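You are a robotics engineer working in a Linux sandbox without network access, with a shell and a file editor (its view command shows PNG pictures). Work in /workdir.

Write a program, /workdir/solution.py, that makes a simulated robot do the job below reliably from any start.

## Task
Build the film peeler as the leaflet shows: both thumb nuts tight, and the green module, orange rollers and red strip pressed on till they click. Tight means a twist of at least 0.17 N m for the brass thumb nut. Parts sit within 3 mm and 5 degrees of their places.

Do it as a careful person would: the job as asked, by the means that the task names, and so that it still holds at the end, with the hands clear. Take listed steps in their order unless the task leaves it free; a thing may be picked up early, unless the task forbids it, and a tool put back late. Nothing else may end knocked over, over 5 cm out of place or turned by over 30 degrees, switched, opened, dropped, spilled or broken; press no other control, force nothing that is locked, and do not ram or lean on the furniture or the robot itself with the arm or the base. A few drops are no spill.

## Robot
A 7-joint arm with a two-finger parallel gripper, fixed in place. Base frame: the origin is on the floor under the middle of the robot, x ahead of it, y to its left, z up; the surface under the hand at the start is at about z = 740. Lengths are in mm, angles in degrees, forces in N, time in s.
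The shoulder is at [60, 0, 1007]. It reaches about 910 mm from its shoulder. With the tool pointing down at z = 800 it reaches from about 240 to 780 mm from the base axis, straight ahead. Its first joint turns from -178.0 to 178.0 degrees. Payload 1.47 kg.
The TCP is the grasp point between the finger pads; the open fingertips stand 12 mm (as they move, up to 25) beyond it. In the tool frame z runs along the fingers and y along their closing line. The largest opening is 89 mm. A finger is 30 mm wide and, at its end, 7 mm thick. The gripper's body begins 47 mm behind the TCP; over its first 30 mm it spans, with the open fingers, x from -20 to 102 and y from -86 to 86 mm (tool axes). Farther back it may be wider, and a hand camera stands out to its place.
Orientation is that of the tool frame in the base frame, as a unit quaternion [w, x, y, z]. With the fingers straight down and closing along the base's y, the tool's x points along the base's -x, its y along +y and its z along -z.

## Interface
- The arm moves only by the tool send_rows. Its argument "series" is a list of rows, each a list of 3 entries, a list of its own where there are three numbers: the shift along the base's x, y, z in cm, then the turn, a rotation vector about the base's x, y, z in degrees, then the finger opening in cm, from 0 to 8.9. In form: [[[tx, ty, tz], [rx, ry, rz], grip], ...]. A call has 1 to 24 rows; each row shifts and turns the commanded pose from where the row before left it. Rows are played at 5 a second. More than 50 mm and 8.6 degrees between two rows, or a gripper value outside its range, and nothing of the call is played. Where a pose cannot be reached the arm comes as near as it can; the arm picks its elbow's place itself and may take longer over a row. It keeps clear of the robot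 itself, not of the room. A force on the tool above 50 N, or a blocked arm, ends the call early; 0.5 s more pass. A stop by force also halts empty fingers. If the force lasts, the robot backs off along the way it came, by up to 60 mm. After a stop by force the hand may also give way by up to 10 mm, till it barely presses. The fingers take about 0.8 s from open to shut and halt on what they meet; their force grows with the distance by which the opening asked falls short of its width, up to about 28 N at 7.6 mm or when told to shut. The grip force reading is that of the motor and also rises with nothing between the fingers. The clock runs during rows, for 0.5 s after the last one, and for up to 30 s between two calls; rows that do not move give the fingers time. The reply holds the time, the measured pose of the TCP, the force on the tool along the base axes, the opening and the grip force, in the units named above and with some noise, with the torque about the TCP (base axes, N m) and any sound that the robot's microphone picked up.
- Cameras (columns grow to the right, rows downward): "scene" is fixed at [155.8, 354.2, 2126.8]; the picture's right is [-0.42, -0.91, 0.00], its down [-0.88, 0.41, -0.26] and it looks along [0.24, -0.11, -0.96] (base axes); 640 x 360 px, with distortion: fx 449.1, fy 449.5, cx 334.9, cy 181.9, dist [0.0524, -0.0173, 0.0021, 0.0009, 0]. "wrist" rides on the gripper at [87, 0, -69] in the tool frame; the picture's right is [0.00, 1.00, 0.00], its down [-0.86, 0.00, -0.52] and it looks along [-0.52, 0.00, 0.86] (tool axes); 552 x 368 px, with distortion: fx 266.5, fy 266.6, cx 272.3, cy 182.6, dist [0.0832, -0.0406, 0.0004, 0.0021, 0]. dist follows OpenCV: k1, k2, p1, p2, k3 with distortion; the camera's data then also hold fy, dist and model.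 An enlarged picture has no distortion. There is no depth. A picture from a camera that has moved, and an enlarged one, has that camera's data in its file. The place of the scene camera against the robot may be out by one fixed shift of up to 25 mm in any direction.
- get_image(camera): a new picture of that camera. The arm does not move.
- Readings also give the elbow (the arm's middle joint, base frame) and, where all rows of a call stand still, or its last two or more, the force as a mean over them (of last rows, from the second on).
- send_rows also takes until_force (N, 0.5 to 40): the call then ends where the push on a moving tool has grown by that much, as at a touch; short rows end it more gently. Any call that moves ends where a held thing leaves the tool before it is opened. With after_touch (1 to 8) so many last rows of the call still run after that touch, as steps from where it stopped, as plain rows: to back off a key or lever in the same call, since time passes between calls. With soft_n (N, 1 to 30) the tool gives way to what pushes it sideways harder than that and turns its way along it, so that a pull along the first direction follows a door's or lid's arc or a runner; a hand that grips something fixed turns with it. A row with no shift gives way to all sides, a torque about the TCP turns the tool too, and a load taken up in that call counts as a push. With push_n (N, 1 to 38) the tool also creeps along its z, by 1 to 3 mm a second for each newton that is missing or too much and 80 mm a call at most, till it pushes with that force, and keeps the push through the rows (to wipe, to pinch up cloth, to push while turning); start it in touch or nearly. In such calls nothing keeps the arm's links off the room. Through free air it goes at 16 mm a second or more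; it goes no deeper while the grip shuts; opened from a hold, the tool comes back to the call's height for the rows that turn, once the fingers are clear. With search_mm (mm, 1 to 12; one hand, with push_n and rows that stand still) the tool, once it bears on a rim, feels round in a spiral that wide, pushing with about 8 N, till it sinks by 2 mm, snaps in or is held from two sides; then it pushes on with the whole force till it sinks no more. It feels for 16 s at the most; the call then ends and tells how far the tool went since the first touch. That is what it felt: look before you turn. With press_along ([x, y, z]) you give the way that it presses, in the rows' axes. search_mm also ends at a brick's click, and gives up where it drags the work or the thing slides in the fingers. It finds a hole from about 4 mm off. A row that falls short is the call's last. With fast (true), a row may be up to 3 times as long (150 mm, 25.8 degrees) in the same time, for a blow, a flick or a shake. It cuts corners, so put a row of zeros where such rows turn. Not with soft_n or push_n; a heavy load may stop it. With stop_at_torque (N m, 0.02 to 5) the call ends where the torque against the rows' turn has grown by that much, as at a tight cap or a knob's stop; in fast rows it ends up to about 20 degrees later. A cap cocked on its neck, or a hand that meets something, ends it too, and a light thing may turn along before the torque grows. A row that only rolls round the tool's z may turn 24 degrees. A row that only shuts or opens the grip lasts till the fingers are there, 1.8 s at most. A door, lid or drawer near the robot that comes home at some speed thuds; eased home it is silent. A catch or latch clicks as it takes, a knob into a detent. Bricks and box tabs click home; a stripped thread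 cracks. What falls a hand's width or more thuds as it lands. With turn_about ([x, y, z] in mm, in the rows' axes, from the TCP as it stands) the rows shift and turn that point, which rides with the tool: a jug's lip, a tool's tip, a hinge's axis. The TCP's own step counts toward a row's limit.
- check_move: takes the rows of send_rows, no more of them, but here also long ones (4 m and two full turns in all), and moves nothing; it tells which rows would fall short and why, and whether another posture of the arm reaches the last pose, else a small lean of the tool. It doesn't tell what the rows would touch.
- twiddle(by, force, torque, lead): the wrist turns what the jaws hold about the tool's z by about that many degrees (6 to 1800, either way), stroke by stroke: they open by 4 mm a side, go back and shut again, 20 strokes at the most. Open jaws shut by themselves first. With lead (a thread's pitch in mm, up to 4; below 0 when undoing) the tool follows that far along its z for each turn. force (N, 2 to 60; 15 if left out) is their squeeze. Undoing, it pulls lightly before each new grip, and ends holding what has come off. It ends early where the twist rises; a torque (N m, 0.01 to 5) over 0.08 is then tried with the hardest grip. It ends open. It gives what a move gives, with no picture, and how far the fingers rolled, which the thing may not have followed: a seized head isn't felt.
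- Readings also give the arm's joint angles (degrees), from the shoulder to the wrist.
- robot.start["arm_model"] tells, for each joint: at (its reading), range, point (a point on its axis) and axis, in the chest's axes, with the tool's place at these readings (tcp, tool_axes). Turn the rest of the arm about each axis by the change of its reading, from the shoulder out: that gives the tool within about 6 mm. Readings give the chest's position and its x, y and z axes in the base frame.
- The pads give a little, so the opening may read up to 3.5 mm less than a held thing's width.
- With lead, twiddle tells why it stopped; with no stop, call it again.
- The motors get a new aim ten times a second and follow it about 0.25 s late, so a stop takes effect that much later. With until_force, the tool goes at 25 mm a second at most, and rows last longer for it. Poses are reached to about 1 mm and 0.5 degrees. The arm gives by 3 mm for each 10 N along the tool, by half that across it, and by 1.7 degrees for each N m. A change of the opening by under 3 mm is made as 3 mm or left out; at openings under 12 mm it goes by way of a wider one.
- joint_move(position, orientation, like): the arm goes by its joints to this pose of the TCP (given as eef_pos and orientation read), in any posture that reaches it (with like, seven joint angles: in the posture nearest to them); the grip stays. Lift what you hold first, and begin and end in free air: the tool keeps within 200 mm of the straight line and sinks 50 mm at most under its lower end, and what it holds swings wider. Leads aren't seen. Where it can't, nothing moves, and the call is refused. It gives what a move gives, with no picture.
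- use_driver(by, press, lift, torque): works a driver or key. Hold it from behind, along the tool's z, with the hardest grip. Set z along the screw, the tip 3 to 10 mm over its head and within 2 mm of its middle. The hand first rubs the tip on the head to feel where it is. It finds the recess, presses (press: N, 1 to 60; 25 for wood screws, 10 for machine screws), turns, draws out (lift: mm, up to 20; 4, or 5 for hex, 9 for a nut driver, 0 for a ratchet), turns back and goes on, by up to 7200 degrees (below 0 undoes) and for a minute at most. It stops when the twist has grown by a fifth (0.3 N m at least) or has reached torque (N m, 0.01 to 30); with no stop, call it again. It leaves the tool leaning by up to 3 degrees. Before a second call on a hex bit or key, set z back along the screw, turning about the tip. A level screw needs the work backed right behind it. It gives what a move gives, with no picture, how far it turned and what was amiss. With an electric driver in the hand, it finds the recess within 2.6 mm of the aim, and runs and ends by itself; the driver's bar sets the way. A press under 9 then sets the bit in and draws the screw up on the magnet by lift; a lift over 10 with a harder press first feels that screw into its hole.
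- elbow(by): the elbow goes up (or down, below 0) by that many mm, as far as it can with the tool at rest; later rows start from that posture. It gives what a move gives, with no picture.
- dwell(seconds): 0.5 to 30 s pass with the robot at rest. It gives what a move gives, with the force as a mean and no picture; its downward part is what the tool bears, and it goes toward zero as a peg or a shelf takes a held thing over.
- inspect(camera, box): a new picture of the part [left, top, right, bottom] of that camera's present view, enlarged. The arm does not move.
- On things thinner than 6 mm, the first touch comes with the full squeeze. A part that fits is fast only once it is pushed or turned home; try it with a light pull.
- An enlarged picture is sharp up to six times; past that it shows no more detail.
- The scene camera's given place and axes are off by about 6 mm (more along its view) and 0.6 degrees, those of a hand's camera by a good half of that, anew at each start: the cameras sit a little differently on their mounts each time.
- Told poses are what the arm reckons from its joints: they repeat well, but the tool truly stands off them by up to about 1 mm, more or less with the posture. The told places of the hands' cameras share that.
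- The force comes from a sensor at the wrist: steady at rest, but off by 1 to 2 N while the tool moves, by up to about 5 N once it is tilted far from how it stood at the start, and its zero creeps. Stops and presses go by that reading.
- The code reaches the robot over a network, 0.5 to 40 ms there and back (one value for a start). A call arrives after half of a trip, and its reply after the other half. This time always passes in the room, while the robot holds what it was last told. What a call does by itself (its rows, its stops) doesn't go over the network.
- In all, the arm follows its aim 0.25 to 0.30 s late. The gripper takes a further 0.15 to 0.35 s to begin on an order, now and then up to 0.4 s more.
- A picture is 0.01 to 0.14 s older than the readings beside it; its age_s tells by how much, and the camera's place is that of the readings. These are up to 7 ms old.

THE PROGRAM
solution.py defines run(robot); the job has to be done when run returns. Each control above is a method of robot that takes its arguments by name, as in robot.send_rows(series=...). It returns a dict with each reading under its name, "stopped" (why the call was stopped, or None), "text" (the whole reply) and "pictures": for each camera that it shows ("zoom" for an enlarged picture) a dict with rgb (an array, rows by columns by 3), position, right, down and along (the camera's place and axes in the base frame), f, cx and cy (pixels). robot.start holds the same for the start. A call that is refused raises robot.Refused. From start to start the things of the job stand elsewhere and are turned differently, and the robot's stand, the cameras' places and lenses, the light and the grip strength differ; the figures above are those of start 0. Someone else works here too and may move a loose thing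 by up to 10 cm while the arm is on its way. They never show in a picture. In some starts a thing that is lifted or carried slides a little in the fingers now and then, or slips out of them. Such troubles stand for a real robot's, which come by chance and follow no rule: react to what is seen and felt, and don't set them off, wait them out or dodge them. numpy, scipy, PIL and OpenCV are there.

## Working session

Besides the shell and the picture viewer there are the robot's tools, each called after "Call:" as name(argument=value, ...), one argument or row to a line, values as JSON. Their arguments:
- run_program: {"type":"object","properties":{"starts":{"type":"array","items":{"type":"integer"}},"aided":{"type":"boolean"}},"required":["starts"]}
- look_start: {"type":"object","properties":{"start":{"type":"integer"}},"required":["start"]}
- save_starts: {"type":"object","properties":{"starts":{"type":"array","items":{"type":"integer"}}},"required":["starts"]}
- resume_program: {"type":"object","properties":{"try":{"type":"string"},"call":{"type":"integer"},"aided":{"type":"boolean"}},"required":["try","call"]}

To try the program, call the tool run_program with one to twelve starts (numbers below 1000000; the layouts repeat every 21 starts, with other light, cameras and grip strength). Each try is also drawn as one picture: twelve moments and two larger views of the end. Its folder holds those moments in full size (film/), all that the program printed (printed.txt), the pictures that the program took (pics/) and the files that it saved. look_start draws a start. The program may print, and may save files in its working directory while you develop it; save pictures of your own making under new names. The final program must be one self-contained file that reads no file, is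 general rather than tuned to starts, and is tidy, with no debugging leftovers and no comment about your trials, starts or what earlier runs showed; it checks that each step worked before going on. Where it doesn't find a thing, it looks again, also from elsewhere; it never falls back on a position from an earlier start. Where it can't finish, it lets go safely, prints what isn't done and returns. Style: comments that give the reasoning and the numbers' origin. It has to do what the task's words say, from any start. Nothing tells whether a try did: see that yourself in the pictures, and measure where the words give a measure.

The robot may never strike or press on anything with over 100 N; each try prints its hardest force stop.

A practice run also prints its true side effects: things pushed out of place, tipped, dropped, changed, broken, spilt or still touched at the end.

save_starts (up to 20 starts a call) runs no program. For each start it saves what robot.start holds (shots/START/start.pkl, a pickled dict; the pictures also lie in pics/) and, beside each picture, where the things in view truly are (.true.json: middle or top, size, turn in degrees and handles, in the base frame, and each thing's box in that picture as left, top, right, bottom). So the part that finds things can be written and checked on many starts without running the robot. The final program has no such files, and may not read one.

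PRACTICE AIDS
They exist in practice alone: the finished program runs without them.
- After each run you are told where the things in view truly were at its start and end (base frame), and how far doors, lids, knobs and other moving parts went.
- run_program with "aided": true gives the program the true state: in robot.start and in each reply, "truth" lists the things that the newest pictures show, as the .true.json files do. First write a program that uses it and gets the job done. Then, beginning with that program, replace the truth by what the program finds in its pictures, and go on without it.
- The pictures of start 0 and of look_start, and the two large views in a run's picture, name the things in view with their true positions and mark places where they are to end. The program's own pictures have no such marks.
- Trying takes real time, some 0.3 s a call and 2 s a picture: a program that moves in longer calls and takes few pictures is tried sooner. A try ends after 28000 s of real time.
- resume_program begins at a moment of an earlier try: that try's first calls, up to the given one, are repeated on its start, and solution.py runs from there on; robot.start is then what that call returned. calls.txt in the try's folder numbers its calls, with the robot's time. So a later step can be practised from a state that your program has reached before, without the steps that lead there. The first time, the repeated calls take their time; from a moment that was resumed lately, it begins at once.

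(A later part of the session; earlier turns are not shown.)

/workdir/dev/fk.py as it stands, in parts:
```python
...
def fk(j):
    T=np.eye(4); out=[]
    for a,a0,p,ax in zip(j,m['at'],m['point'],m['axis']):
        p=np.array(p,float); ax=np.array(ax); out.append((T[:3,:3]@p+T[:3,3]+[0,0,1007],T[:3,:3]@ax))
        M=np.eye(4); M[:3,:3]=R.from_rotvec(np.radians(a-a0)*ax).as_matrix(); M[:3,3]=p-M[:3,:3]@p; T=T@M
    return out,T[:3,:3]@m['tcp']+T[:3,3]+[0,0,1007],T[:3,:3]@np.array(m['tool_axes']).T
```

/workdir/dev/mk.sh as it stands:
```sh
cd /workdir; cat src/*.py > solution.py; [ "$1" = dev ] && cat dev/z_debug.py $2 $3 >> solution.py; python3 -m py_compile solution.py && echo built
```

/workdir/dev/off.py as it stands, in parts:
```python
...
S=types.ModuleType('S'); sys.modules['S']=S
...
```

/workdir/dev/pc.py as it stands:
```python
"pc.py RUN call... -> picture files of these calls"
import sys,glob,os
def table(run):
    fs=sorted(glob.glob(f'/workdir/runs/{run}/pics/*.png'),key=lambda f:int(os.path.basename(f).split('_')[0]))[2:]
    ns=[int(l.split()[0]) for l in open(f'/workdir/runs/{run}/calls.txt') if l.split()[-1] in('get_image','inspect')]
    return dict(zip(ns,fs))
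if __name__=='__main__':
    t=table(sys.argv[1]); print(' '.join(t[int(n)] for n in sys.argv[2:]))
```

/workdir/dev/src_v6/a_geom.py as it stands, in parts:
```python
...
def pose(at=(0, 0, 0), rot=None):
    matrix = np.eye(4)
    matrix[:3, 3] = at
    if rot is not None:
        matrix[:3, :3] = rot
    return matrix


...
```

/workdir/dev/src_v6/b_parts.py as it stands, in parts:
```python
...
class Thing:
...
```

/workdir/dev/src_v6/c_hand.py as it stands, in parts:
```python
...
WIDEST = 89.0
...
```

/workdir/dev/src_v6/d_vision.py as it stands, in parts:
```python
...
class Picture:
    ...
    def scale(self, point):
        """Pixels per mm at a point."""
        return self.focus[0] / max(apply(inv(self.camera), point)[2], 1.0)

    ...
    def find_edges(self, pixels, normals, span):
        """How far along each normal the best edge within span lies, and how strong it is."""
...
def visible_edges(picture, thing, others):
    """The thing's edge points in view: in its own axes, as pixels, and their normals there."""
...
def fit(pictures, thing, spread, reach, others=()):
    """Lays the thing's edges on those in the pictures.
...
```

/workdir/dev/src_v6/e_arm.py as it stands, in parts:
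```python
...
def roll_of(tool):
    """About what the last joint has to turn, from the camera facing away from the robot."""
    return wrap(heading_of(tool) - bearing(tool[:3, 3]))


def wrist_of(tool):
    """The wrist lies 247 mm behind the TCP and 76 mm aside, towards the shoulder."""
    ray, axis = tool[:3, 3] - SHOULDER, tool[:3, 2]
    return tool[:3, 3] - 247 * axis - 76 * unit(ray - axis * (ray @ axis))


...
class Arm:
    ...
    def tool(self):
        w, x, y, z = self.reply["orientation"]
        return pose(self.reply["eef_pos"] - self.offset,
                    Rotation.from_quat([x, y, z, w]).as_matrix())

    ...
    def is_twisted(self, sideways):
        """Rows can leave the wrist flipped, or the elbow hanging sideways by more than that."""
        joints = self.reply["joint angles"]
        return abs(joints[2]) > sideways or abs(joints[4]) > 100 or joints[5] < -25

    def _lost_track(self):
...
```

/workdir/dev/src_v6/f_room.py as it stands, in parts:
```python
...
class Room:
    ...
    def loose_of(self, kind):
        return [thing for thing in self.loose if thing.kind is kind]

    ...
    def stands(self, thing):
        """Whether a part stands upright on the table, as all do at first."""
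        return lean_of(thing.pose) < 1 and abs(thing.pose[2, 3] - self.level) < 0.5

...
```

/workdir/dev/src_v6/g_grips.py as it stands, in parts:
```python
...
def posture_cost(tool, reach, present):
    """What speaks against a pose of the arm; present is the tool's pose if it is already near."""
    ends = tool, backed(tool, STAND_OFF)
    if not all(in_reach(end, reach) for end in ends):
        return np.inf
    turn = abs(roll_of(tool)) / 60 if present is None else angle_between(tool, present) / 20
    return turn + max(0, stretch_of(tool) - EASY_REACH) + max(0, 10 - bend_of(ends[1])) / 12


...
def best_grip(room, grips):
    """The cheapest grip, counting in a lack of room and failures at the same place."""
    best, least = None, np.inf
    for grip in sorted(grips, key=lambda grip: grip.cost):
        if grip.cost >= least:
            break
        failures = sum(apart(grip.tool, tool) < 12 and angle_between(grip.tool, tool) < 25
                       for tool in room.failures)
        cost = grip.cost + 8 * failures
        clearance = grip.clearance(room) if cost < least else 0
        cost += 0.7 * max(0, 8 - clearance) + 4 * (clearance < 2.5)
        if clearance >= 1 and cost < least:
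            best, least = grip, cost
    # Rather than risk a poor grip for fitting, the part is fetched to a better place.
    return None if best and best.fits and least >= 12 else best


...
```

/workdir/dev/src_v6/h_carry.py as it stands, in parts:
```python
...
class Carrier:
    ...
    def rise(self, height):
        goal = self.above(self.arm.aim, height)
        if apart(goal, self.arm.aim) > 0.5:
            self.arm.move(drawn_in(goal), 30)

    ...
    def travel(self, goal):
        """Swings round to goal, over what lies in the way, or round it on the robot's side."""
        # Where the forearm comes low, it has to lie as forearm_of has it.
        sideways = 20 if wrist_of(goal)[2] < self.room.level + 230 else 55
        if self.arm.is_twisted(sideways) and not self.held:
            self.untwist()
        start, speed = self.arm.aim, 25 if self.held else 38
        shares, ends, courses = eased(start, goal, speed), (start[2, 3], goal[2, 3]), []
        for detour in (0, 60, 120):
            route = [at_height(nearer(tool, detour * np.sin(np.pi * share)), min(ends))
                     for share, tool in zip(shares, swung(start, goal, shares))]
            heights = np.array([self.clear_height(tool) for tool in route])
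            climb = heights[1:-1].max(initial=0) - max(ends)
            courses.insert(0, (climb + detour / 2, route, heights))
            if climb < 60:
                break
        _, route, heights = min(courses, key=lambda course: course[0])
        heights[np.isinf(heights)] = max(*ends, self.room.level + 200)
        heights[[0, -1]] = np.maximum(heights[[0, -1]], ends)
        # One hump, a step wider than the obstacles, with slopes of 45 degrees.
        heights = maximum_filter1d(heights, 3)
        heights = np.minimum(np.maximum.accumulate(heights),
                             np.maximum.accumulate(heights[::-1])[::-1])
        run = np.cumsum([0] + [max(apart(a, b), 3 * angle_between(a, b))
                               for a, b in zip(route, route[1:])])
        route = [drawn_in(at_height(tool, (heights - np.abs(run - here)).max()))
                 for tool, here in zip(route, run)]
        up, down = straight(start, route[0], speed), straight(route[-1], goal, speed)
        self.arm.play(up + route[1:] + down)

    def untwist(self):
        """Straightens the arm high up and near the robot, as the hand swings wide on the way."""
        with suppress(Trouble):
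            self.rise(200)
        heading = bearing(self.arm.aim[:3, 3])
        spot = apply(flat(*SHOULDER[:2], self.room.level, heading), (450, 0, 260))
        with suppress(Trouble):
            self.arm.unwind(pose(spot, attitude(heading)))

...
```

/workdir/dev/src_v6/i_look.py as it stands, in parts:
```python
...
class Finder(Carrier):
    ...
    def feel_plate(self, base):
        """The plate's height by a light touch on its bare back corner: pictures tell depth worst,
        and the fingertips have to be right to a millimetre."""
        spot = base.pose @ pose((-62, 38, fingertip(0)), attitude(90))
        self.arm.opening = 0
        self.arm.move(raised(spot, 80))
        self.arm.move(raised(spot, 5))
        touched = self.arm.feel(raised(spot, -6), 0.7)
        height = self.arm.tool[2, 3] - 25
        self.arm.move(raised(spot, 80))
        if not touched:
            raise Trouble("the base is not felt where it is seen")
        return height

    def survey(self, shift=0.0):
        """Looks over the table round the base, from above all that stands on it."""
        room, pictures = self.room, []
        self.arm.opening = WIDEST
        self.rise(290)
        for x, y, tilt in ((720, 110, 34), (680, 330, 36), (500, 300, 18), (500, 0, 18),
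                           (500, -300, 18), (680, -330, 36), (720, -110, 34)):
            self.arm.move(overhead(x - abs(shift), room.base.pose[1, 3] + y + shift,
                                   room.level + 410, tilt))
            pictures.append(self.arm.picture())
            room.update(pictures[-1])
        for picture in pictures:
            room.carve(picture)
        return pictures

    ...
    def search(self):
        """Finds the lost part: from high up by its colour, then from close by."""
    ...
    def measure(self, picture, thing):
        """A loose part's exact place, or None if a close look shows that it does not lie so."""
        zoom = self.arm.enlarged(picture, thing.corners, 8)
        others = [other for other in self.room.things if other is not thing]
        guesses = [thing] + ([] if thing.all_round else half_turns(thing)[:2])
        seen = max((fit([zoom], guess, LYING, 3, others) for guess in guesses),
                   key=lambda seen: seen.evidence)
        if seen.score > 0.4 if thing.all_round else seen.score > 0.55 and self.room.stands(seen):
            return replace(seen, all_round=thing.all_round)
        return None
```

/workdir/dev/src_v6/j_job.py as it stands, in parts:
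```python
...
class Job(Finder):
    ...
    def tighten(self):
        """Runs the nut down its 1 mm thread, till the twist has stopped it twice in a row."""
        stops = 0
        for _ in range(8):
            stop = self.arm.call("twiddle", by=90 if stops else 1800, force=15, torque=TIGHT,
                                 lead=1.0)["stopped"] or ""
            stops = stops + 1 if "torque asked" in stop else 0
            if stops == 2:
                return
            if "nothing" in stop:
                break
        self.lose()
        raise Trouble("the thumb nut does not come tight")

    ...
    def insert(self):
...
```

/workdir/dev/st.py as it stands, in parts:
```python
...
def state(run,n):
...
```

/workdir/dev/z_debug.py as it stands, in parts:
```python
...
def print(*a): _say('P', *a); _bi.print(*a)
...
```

View /workdir/pics/s.png

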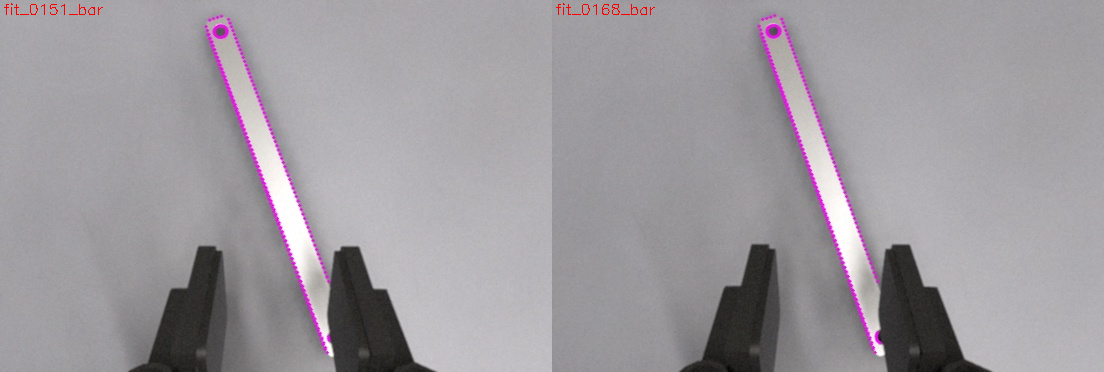

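```bash
cd /workdir && python3 - <<'E'
import glob,re,collections
d=collections.defaultdict(list)
for f in sorted(glob.glob('runs/01[456]_start*/log.txt')):
    L=open(f).read().split('\n')
    for i,l in enumerate(L):
        if l.startswith('approach ->') and L[i-1].startswith('  fit'):
            j=i-1
            while L[j-1].startswith('  fit'): j-=1
            m=re.match(r'  fit ([a-z ]+) \[.*score ([\d.]+)',L[j]); d[m.group(1)].append((float(m.group(2)),f[5:-8],'AR' if j==i-1 and 'bar' not in m.group(1) else '', 'ok' if 'ok' in l else 'AGAIN'))
for k,v in d.items(): print(k,len(v),sorted(v)[:6])
E
cat > /tmp/t7.py <<'E'
import sys; sys.path.insert(0,'/workdir/dev')
from st import *
room,pic,lost=state('016_start48',149)
bar=room.loose_of(S.BAR)[0]
for n in (151,168):
    p=pic(n); f=S.fit([p],bar,S.LYING,3)
    pts,px,nr=S.visible_edges(p,f,[]); off,st=p.find_edges(px,nr,3)
    for z in (0,8):
        for side in (-1,1):
            m=(np.abs(pts[:,2]-z)<.1)&(np.abs(pts[:,1]-side*6.8)<.1)
            if m.sum(): print(n,z,side,m.sum(),np.percentile(off[m],[10,50,90]),np.percentile(st[m],[10,50,90]),'scale',p.scale(f.middle).round(2))
    print([round(S.fit([p],S.Thing(S.BAR,S.pose((dx,dy,0))@bar.pose),S.LYING,3).score,2) for dx,dy in ((0,0),(3,0),(6,0),(13,0),(25,0),(50,0),(0,20),(0,60))])
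E
python3 /tmp/t7.py
```

```text
green module 42 [(0.63, '016_start48', '', 'ok'), (0.68, '014_start6', '', 'ok'), (0.68, '015_start27', '', 'ok'), (0.7, '014_start6', 'AR', 'ok'), (0.92, '014_start15', '', 'ok'), (0.92, '015_start0', '', 'ok')]
frame 54 [(0.63, '014_start1', '', 'ok'), (0.7, '014_start16', '', 'AGAIN'), (0.71, '014_start16', 'AR', 'ok'), (0.73, '015_start10', '', 'ok'), (0.74, '014_start19', '', 'ok'), (0.8, '014_start14', '', 'ok')]
servo 181 [(0.59, '016_start22', '', 'ok'), (0.63, '014_start19', '', 'ok'), (0.63, '016_start23', 'AR', 'ok'), (0.64, '015_start10', '', 'ok'), (0.69, '014_start18', '', 'ok'), (0.71, '016_start39', '', 'ok')]
clamp bar 66 [(0.46, '016_start48', '', 'AGAIN'), (0.47, '015_start4', '', 'AGAIN'), (0.49, '016_start48', '', 'ok'), (0.67, '014_start2', '', 'ok'), (0.74, '014_start13', '', 'ok'), (0.75, '014_start4', '', 'ok')]
thumb nut 108 [(0.48, '015_start0', '', 'AGAIN'), (0.58, '014_start2', '', 'ok'), (0.58, '015_start8', '', 'ok'), (0.58, '016_start33', '', 'ok'), (0.6, '015_start4', '', 'ok'), (0.62, '014_start1', '', 'ok')]
pinch roller 157 [(0.86, '015_start10', '', 'ok'), (0.88, '016_start35', '', 'ok'), (0.88, '016_start59', '', 'ok'), (0.89, '014_start12', '', 'ok'), (0.89, '015_start10', '', 'ok'), (0.89, '016_start23', '', 'ok')]
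orange roller 172 [(0.15, '014_start4', '', 'AGAIN'), (0.23, '014_start4', 'AR', 'AGAIN'), (0.52, '014_start4', 'AR', 'ok'), (0.69, '014_start4', 'AR', 'ok'), (0.7, '014_start4', 'AR', 'ok'), (0.72, '014_start16', '', 'ok')]
red strip 38 [(0.68, '014_start13', '', 'ok'), (0.72, '015_start34', '', 'ok'), (0.84, '016_start33', '', 'ok'), (0.85, '014_start2', '', 'ok'), (0.85, '015_start9', '', 'ok'), (0.87, '015_start4', '', 'ok')]
151 0 1 77 [0.9 0.9 1. ] [26.  49.8 63.3] scale 1.82
151 8 -1 64 [0.9 0.9 1.1] [17.  35.2 50.8] scale 1.82
151 8 1 77 [-0.1 -0.   0.1] [24.7 50.2 63.1] scale 1.82
[np.float64(0.46), np.float64(0.45), np.float64(0.45), np.float64(0.32), np.float64(0.08), 0.0, np.float64(0.33), np.float64(0.34)]
168 0 1 77 [0.8 0.9 1. ] [26.2 49.8 61.3] scale 1.81
168 8 -1 64 [0.9 1.  1.1] [17.8 34.2 50.2] scale 1.81
168 8 1 77 [-0.1 -0.   0.1] [24.  48.7 61.4] scale 1.81
[np.float64(0.48), np.float64(0.48), np.float64(0.48), np.float64(0.31), np.float64(0.06), 0.0, np.float64(0.37), np.float64(0.33)]
```

```bash
cd /workdir && python3 - <<'E'
def sub(f,a,b):
    f='src/'+f; s=open(f).read(); assert s.count(a)==1,(f,a,s.count(a)); open(f,'w').write(s.replace(a,b))
sub('e_arm.py','''        """Rows can leave the wrist flipped, or the elbow hanging sideways by more than that."""
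        joints = self.reply["joint angles"]
        return abs(joints[2]) > sideways or abs(joints[4]) > 100 or joints[5] < -25
''','''        """Rows can leave the wrist flipped, or the elbow hanging sideways by more than that;
        twiddling can wind the tool past half a turn, from where rows would turn it the wrong way.
        """
        joints = self.reply["joint angles"]
        return (abs(joints[2]) > sideways or abs(joints[4]) > 100 or joints[5] < -25
                or abs(joints[6] + roll_of(self.tool)) > 180)
''')
sub('i_look.py','''        if seen.score > 0.4 if thing.all_round else seen.score > 0.55 and self.room.stands(seen):
            return replace(seen, all_round=thing.all_round)
        return None
''','''        # Two edges of a side seen end-on merge, which can leave a true fit a third of its score.
        # So that is enough for a part that has already been looked at from all round.
        holds = seen.score > 0.35 if thing.all_round else (
            seen.score > 0.55 and self.room.stands(seen))
        return replace(seen, all_round=thing.all_round) if holds else None
''')
sub('i_look.py','''        height = self.arm.tool[2, 3] - 25
''','''        height = self.arm.tool[2, 3] - 25       # the shut fingertips stand that far beyond the TCP
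''')
sub('i_look.py','''        """Looks over the table round the base, from above all that stands on it."""
''','''        """Looks over the table round the base, from above all that stands on it. From 410 mm up a
        picture covers some 850 by 560 mm, so each place shows in two or more of the seven."""
''')
sub('h_carry.py','''        """Straightens the arm high up and near the robot, as the hand swings wide on the way."""
''','''        """Straightens the arm high up and near the robot, as the hand swings wide on the way.
        If that is refused, the rows go on from the posture that the arm has."""
''')
sub('g_grips.py','''    """What speaks against a pose of the arm; present is the tool's pose if it is already near."""
''','''    """What speaks against a pose of the arm: a far turn, a stretched arm, a wrist about to flip.
    present is the tool's pose if it is already near."""
''')
sub('g_grips.py','''    """The cheapest grip, counting in a lack of room and failures at the same place."""
''','''    """The cheapest grip, counting in failures at the same place and a lack of room: under 8 mm
    it costs something, and under 1 mm, the error of the tool's told place, it rules a grip out."""
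''')
sub('j_job.py','''        """Runs the nut down its 1 mm thread, till the twist has stopped it twice in a row."""
''','''        """Runs the nut down its 1 mm thread, till the twist has stopped it twice in a row.
        A call makes up to three of the six turns that it takes; eight calls leave some to spare."""
''')
E
awk 'length>100 {print FILENAME":"FNR": "$0}' src/*.py; python3 - <<'E'
import sys; sys.path.insert(0,'/workdir/dev')
from off import *
import json
# check the wound-up test on real readings (calls of the dev runs): j7 + roll
import re,glob
print(open('/workdir/runs/016_start25/calls.txt').read()[:600])
E
```

```text
1 3.6 s joint_move
2 4.4 s send_rows
3 4.4 s get_image
4 6.9 s send_rows
5 6.9 s get_image
6 6.9 s inspect
7 10.7 s send_rows
8 10.7 s get_image
9 10.7 s inspect
10 13.3 s send_rows
11 13.3 s get_image
12 13.3 s inspect
13 16.6 s send_rows
14 16.6 s get_image
15 16.6 s inspect
16 19.9 s send_rows
17 19.9 s get_image
18 19.9 s inspect
19 22.3 s send_rows
20 22.3 s get_image
21 22.3 s inspect
22 26.0 s send_rows
23 27.2 s send_rows
24 29.7 s send_rows
25 31.1 s send_rows
26 32.2 s send_rows
27 34.8 s send_rows
28 37.2 s send_rows
29 37.2 s get_image
30 40.0 s send_rows
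31 40.0 s get_image
32 42.
```

```bash
cd /workdir && python3 - <<'E'
def sub(f,a,b):
    f='src/'+f; s=open(f).read(); assert s.count(a)==1,(f,a,s.count(a)); open(f,'w').write(s.replace(a,b))
sub('i_look.py','so each place shows in two or more of the seven.','so the seven overlap by half or more.')
sub('h_carry.py','''        sideways = 20 if wrist_of(goal)[2] < self.room.level + 230 else 55
        if self.arm.is_twisted(sideways) and not self.held:
            self.untwist()
''','''        self.untwist(sideways=20 if wrist_of(goal)[2] < self.room.level + 230 else 55)
''')
sub('h_carry.py','''    def untwist(self):
        """Straightens the arm high up and near the robot, as the hand swings wide on the way.
        If that is refused, the rows go on from the posture that the arm has."""
''','''    def untwist(self, sideways):
        """Straightens a twisted arm: empty, high up and near the robot, as the hand swings wide on
        the way. If that is refused, the rows go on from the posture that the arm has."""
        if self.held or not self.arm.is_twisted(sideways):
            return
''')
sub('i_look.py','''        self.arm.opening = WIDEST
        self.rise(290)
''','''        self.arm.opening = WIDEST
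        self.untwist(sideways=55)
        self.rise(290)
''')
E
sed -i "s/^_wrap(Job, 'untwist'.*/_wrap(Arm, 'unwind', before=lambda s, g: '')/" dev/z_debug.py; cat dev/fk.py | head -30
```

```text
import pickle,numpy as np
from scipy.spatial.transform import Rotation as R
d=pickle.load(open('/workdir/shots/6/start.pkl','rb')); m=d['arm_model']
def fk(j):
    T=np.eye(4); out=[]
    for a,a0,p,ax in zip(j,m['at'],m['point'],m['axis']):
        p=np.array(p,float); ax=np.array(ax); out.append((T[:3,:3]@p+T[:3,3]+[0,0,1007],T[:3,:3]@ax))
        M=np.eye(4); M[:3,:3]=R.from_rotvec(np.radians(a-a0)*ax).as_matrix(); M[:3,3]=p-M[:3,:3]@p; T=T@M
    return out,T[:3,:3]@m['tcp']+T[:3,3]+[0,0,1007],T[:3,:3]@np.array(m['tool_axes']).T
```

```bash
cd /workdir && cat > /tmp/t8.py <<'E'
import sys; sys.path.insert(0,'/workdir/dev')
from off import *
from fk import fk
import collections
h=collections.Counter(); ex=[]
for f in sorted(glob.glob('/workdir/runs/01[56]_start*/log.txt')):
    for l in open(f):
        m=re.search(r' j \[([^]]*)\]',l)
        if m and m.group(1):
            j=[int(x) for x in m.group(1).split(',')]; _,p,R=fk(j); v=abs(j[6]+S.roll_of(S.pose(p,R))); h[int(v//20)*20]+=1
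            if v>100: ex.append((f[14:26],l[:14],j,round(v)))
print(sorted(h.items())); [print(e) for e in ex[:25]]
E
python3 /tmp/t8.py; awk 'length>100 {print FILENAME":"FNR": "$0}' src/*.py; sh dev/mk.sh dev && timeout 400 python3 dev/mock.py 2 3 0.01 2>&1 | tail -3
```

```text
[(0, 6246), (20, 151), (40, 38), (60, 15), (300, 2), (320, 15), (340, 50)]
('015_start0/l', ' #240 twid t46', [72, 32, -42, 108, 29, 50, 176], 340)
('015_start0/l', ' #241 twid t52', [74, 34, -44, 108, 31, 51, 175], 339)
('015_start10/', ' #186 twid t44', [56, 22, -62, 130, 28, 43, 175], 340)
('015_start10/', ' #206 twid t58', [22, 28, -51, 118, 30, 48, 173], 339)
('015_start10/', ' #207 twid t64', [17, 26, -46, 119, 27, 46, 175], 341)
('015_start27/', ' #211 twid t41', [64, 34, -30, 101, 22, 52, 175], 346)
('015_start27/', ' #212 twid t47', [66, 35, -32, 101, 24, 51, 176], 344)
('015_start3/l', ' #198 twid t38', [53, 31, -29, 104, 19, 49, 176], 348)
('015_start3/l', ' #199 twid t44', [55, 32, -31, 104, 21, 50, 175], 346)
('015_start3/l', ' #231 twid t60', [48, 24, -41, 118, 22, 45, 175], 345)
('015_start3/l', ' #232 twid t66', [46, 24, -39, 118, 22, 45, 175], 344)
('015_start34/', ' #219 twid t41', [45, 38, -25, 92, 19, 54, 174], 348)
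('015_start34/', ' #220 twid t48', [46, 38, -26, 92, 20, 54, 174], 348)
('015_start34/', ' #250 twid t63', [39, 31, -34, 106, 21, 50, 176], 346)
('015_start34/', ' #251 twid t69', [36, 31, -32, 107, 21, 49, 176], 346)
('015_start38/', ' #202 twid t40', [54, 34, -26, 98, 18, 51, 172], 349)
('015_start38/', ' #203 twid t46', [52, 35, -23, 97, 16, 52, 173], 350)
('015_start38/', ' #235 twid t62', [59, 29, -48, 116, 29, 47, 176], 340)
('015_start38/', ' #236 twid t68', [59, 30, -48, 115, 30, 48, 175], 339)
('015_start4/l', ' #199 twid t40', [54, 31, -30, 104, 20, 50, 175], 347)
('015_start4/l', ' #200 twid t46', [53, 31, -30, 104, 20, 49, 175], 347)
('015_start4/l', ' #231 twid t61', [45, 23, -38, 118, 21, 45, 175], 345)
('015_start4/l', ' #232 twid t68', [43, 23, -36, 119, 20, 43, 175], 346)
('015_start7/l', ' #203 twid t40', [66, 26, -38, 115, 22, 46, 175], 345)
('015_start7/l', ' #204 twid t46', [66, 26, -38, 115, 22, 46, 175], 345)
built
Setback: the arm was stopped: the held thing left the tool.
The film peeler is built.
placed 18 of 18
```

```bash
cd /workdir && cp -r src dev/src_v7 && sh dev/mk.sh && grep -n -i "note(\|open(\|pickle\|debug\|start [0-9]\|trial\|earlier run\|TODO" solution.py; tail -20 solution.py; md5sum solution.py
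```

```text
built
856:        trials = []
861:                trials.append(Thing(kind, thing.pose, in_view * (match + thing.score) / 2))
862:        found += sorted(trials, key=lambda thing: thing.score)[-1:]
                    if self.pick(kind):
                        self.insert()
                except Trouble as trouble:
                    print(f"Setback: {trouble}.")
                    setbacks += 1
                    if setbacks > SETBACKS:
                        raise


def run(robot):
    job = Job(robot)
    try:
        job.build()
        print("The film peeler is built.")
    except (Trouble, Impasse, robot.Refused) as reason:
        left = [kind.name for kind in LEAFLET_ORDER if not job.room or job.room.vacant(kind)]
        print(f"Stopped: {reason}. Not done: {', '.join(left)}.")
    finally:
        if job.room:
            job.withdraw()
8b7aba9120514cdb81061669b0534696  solution.py
```

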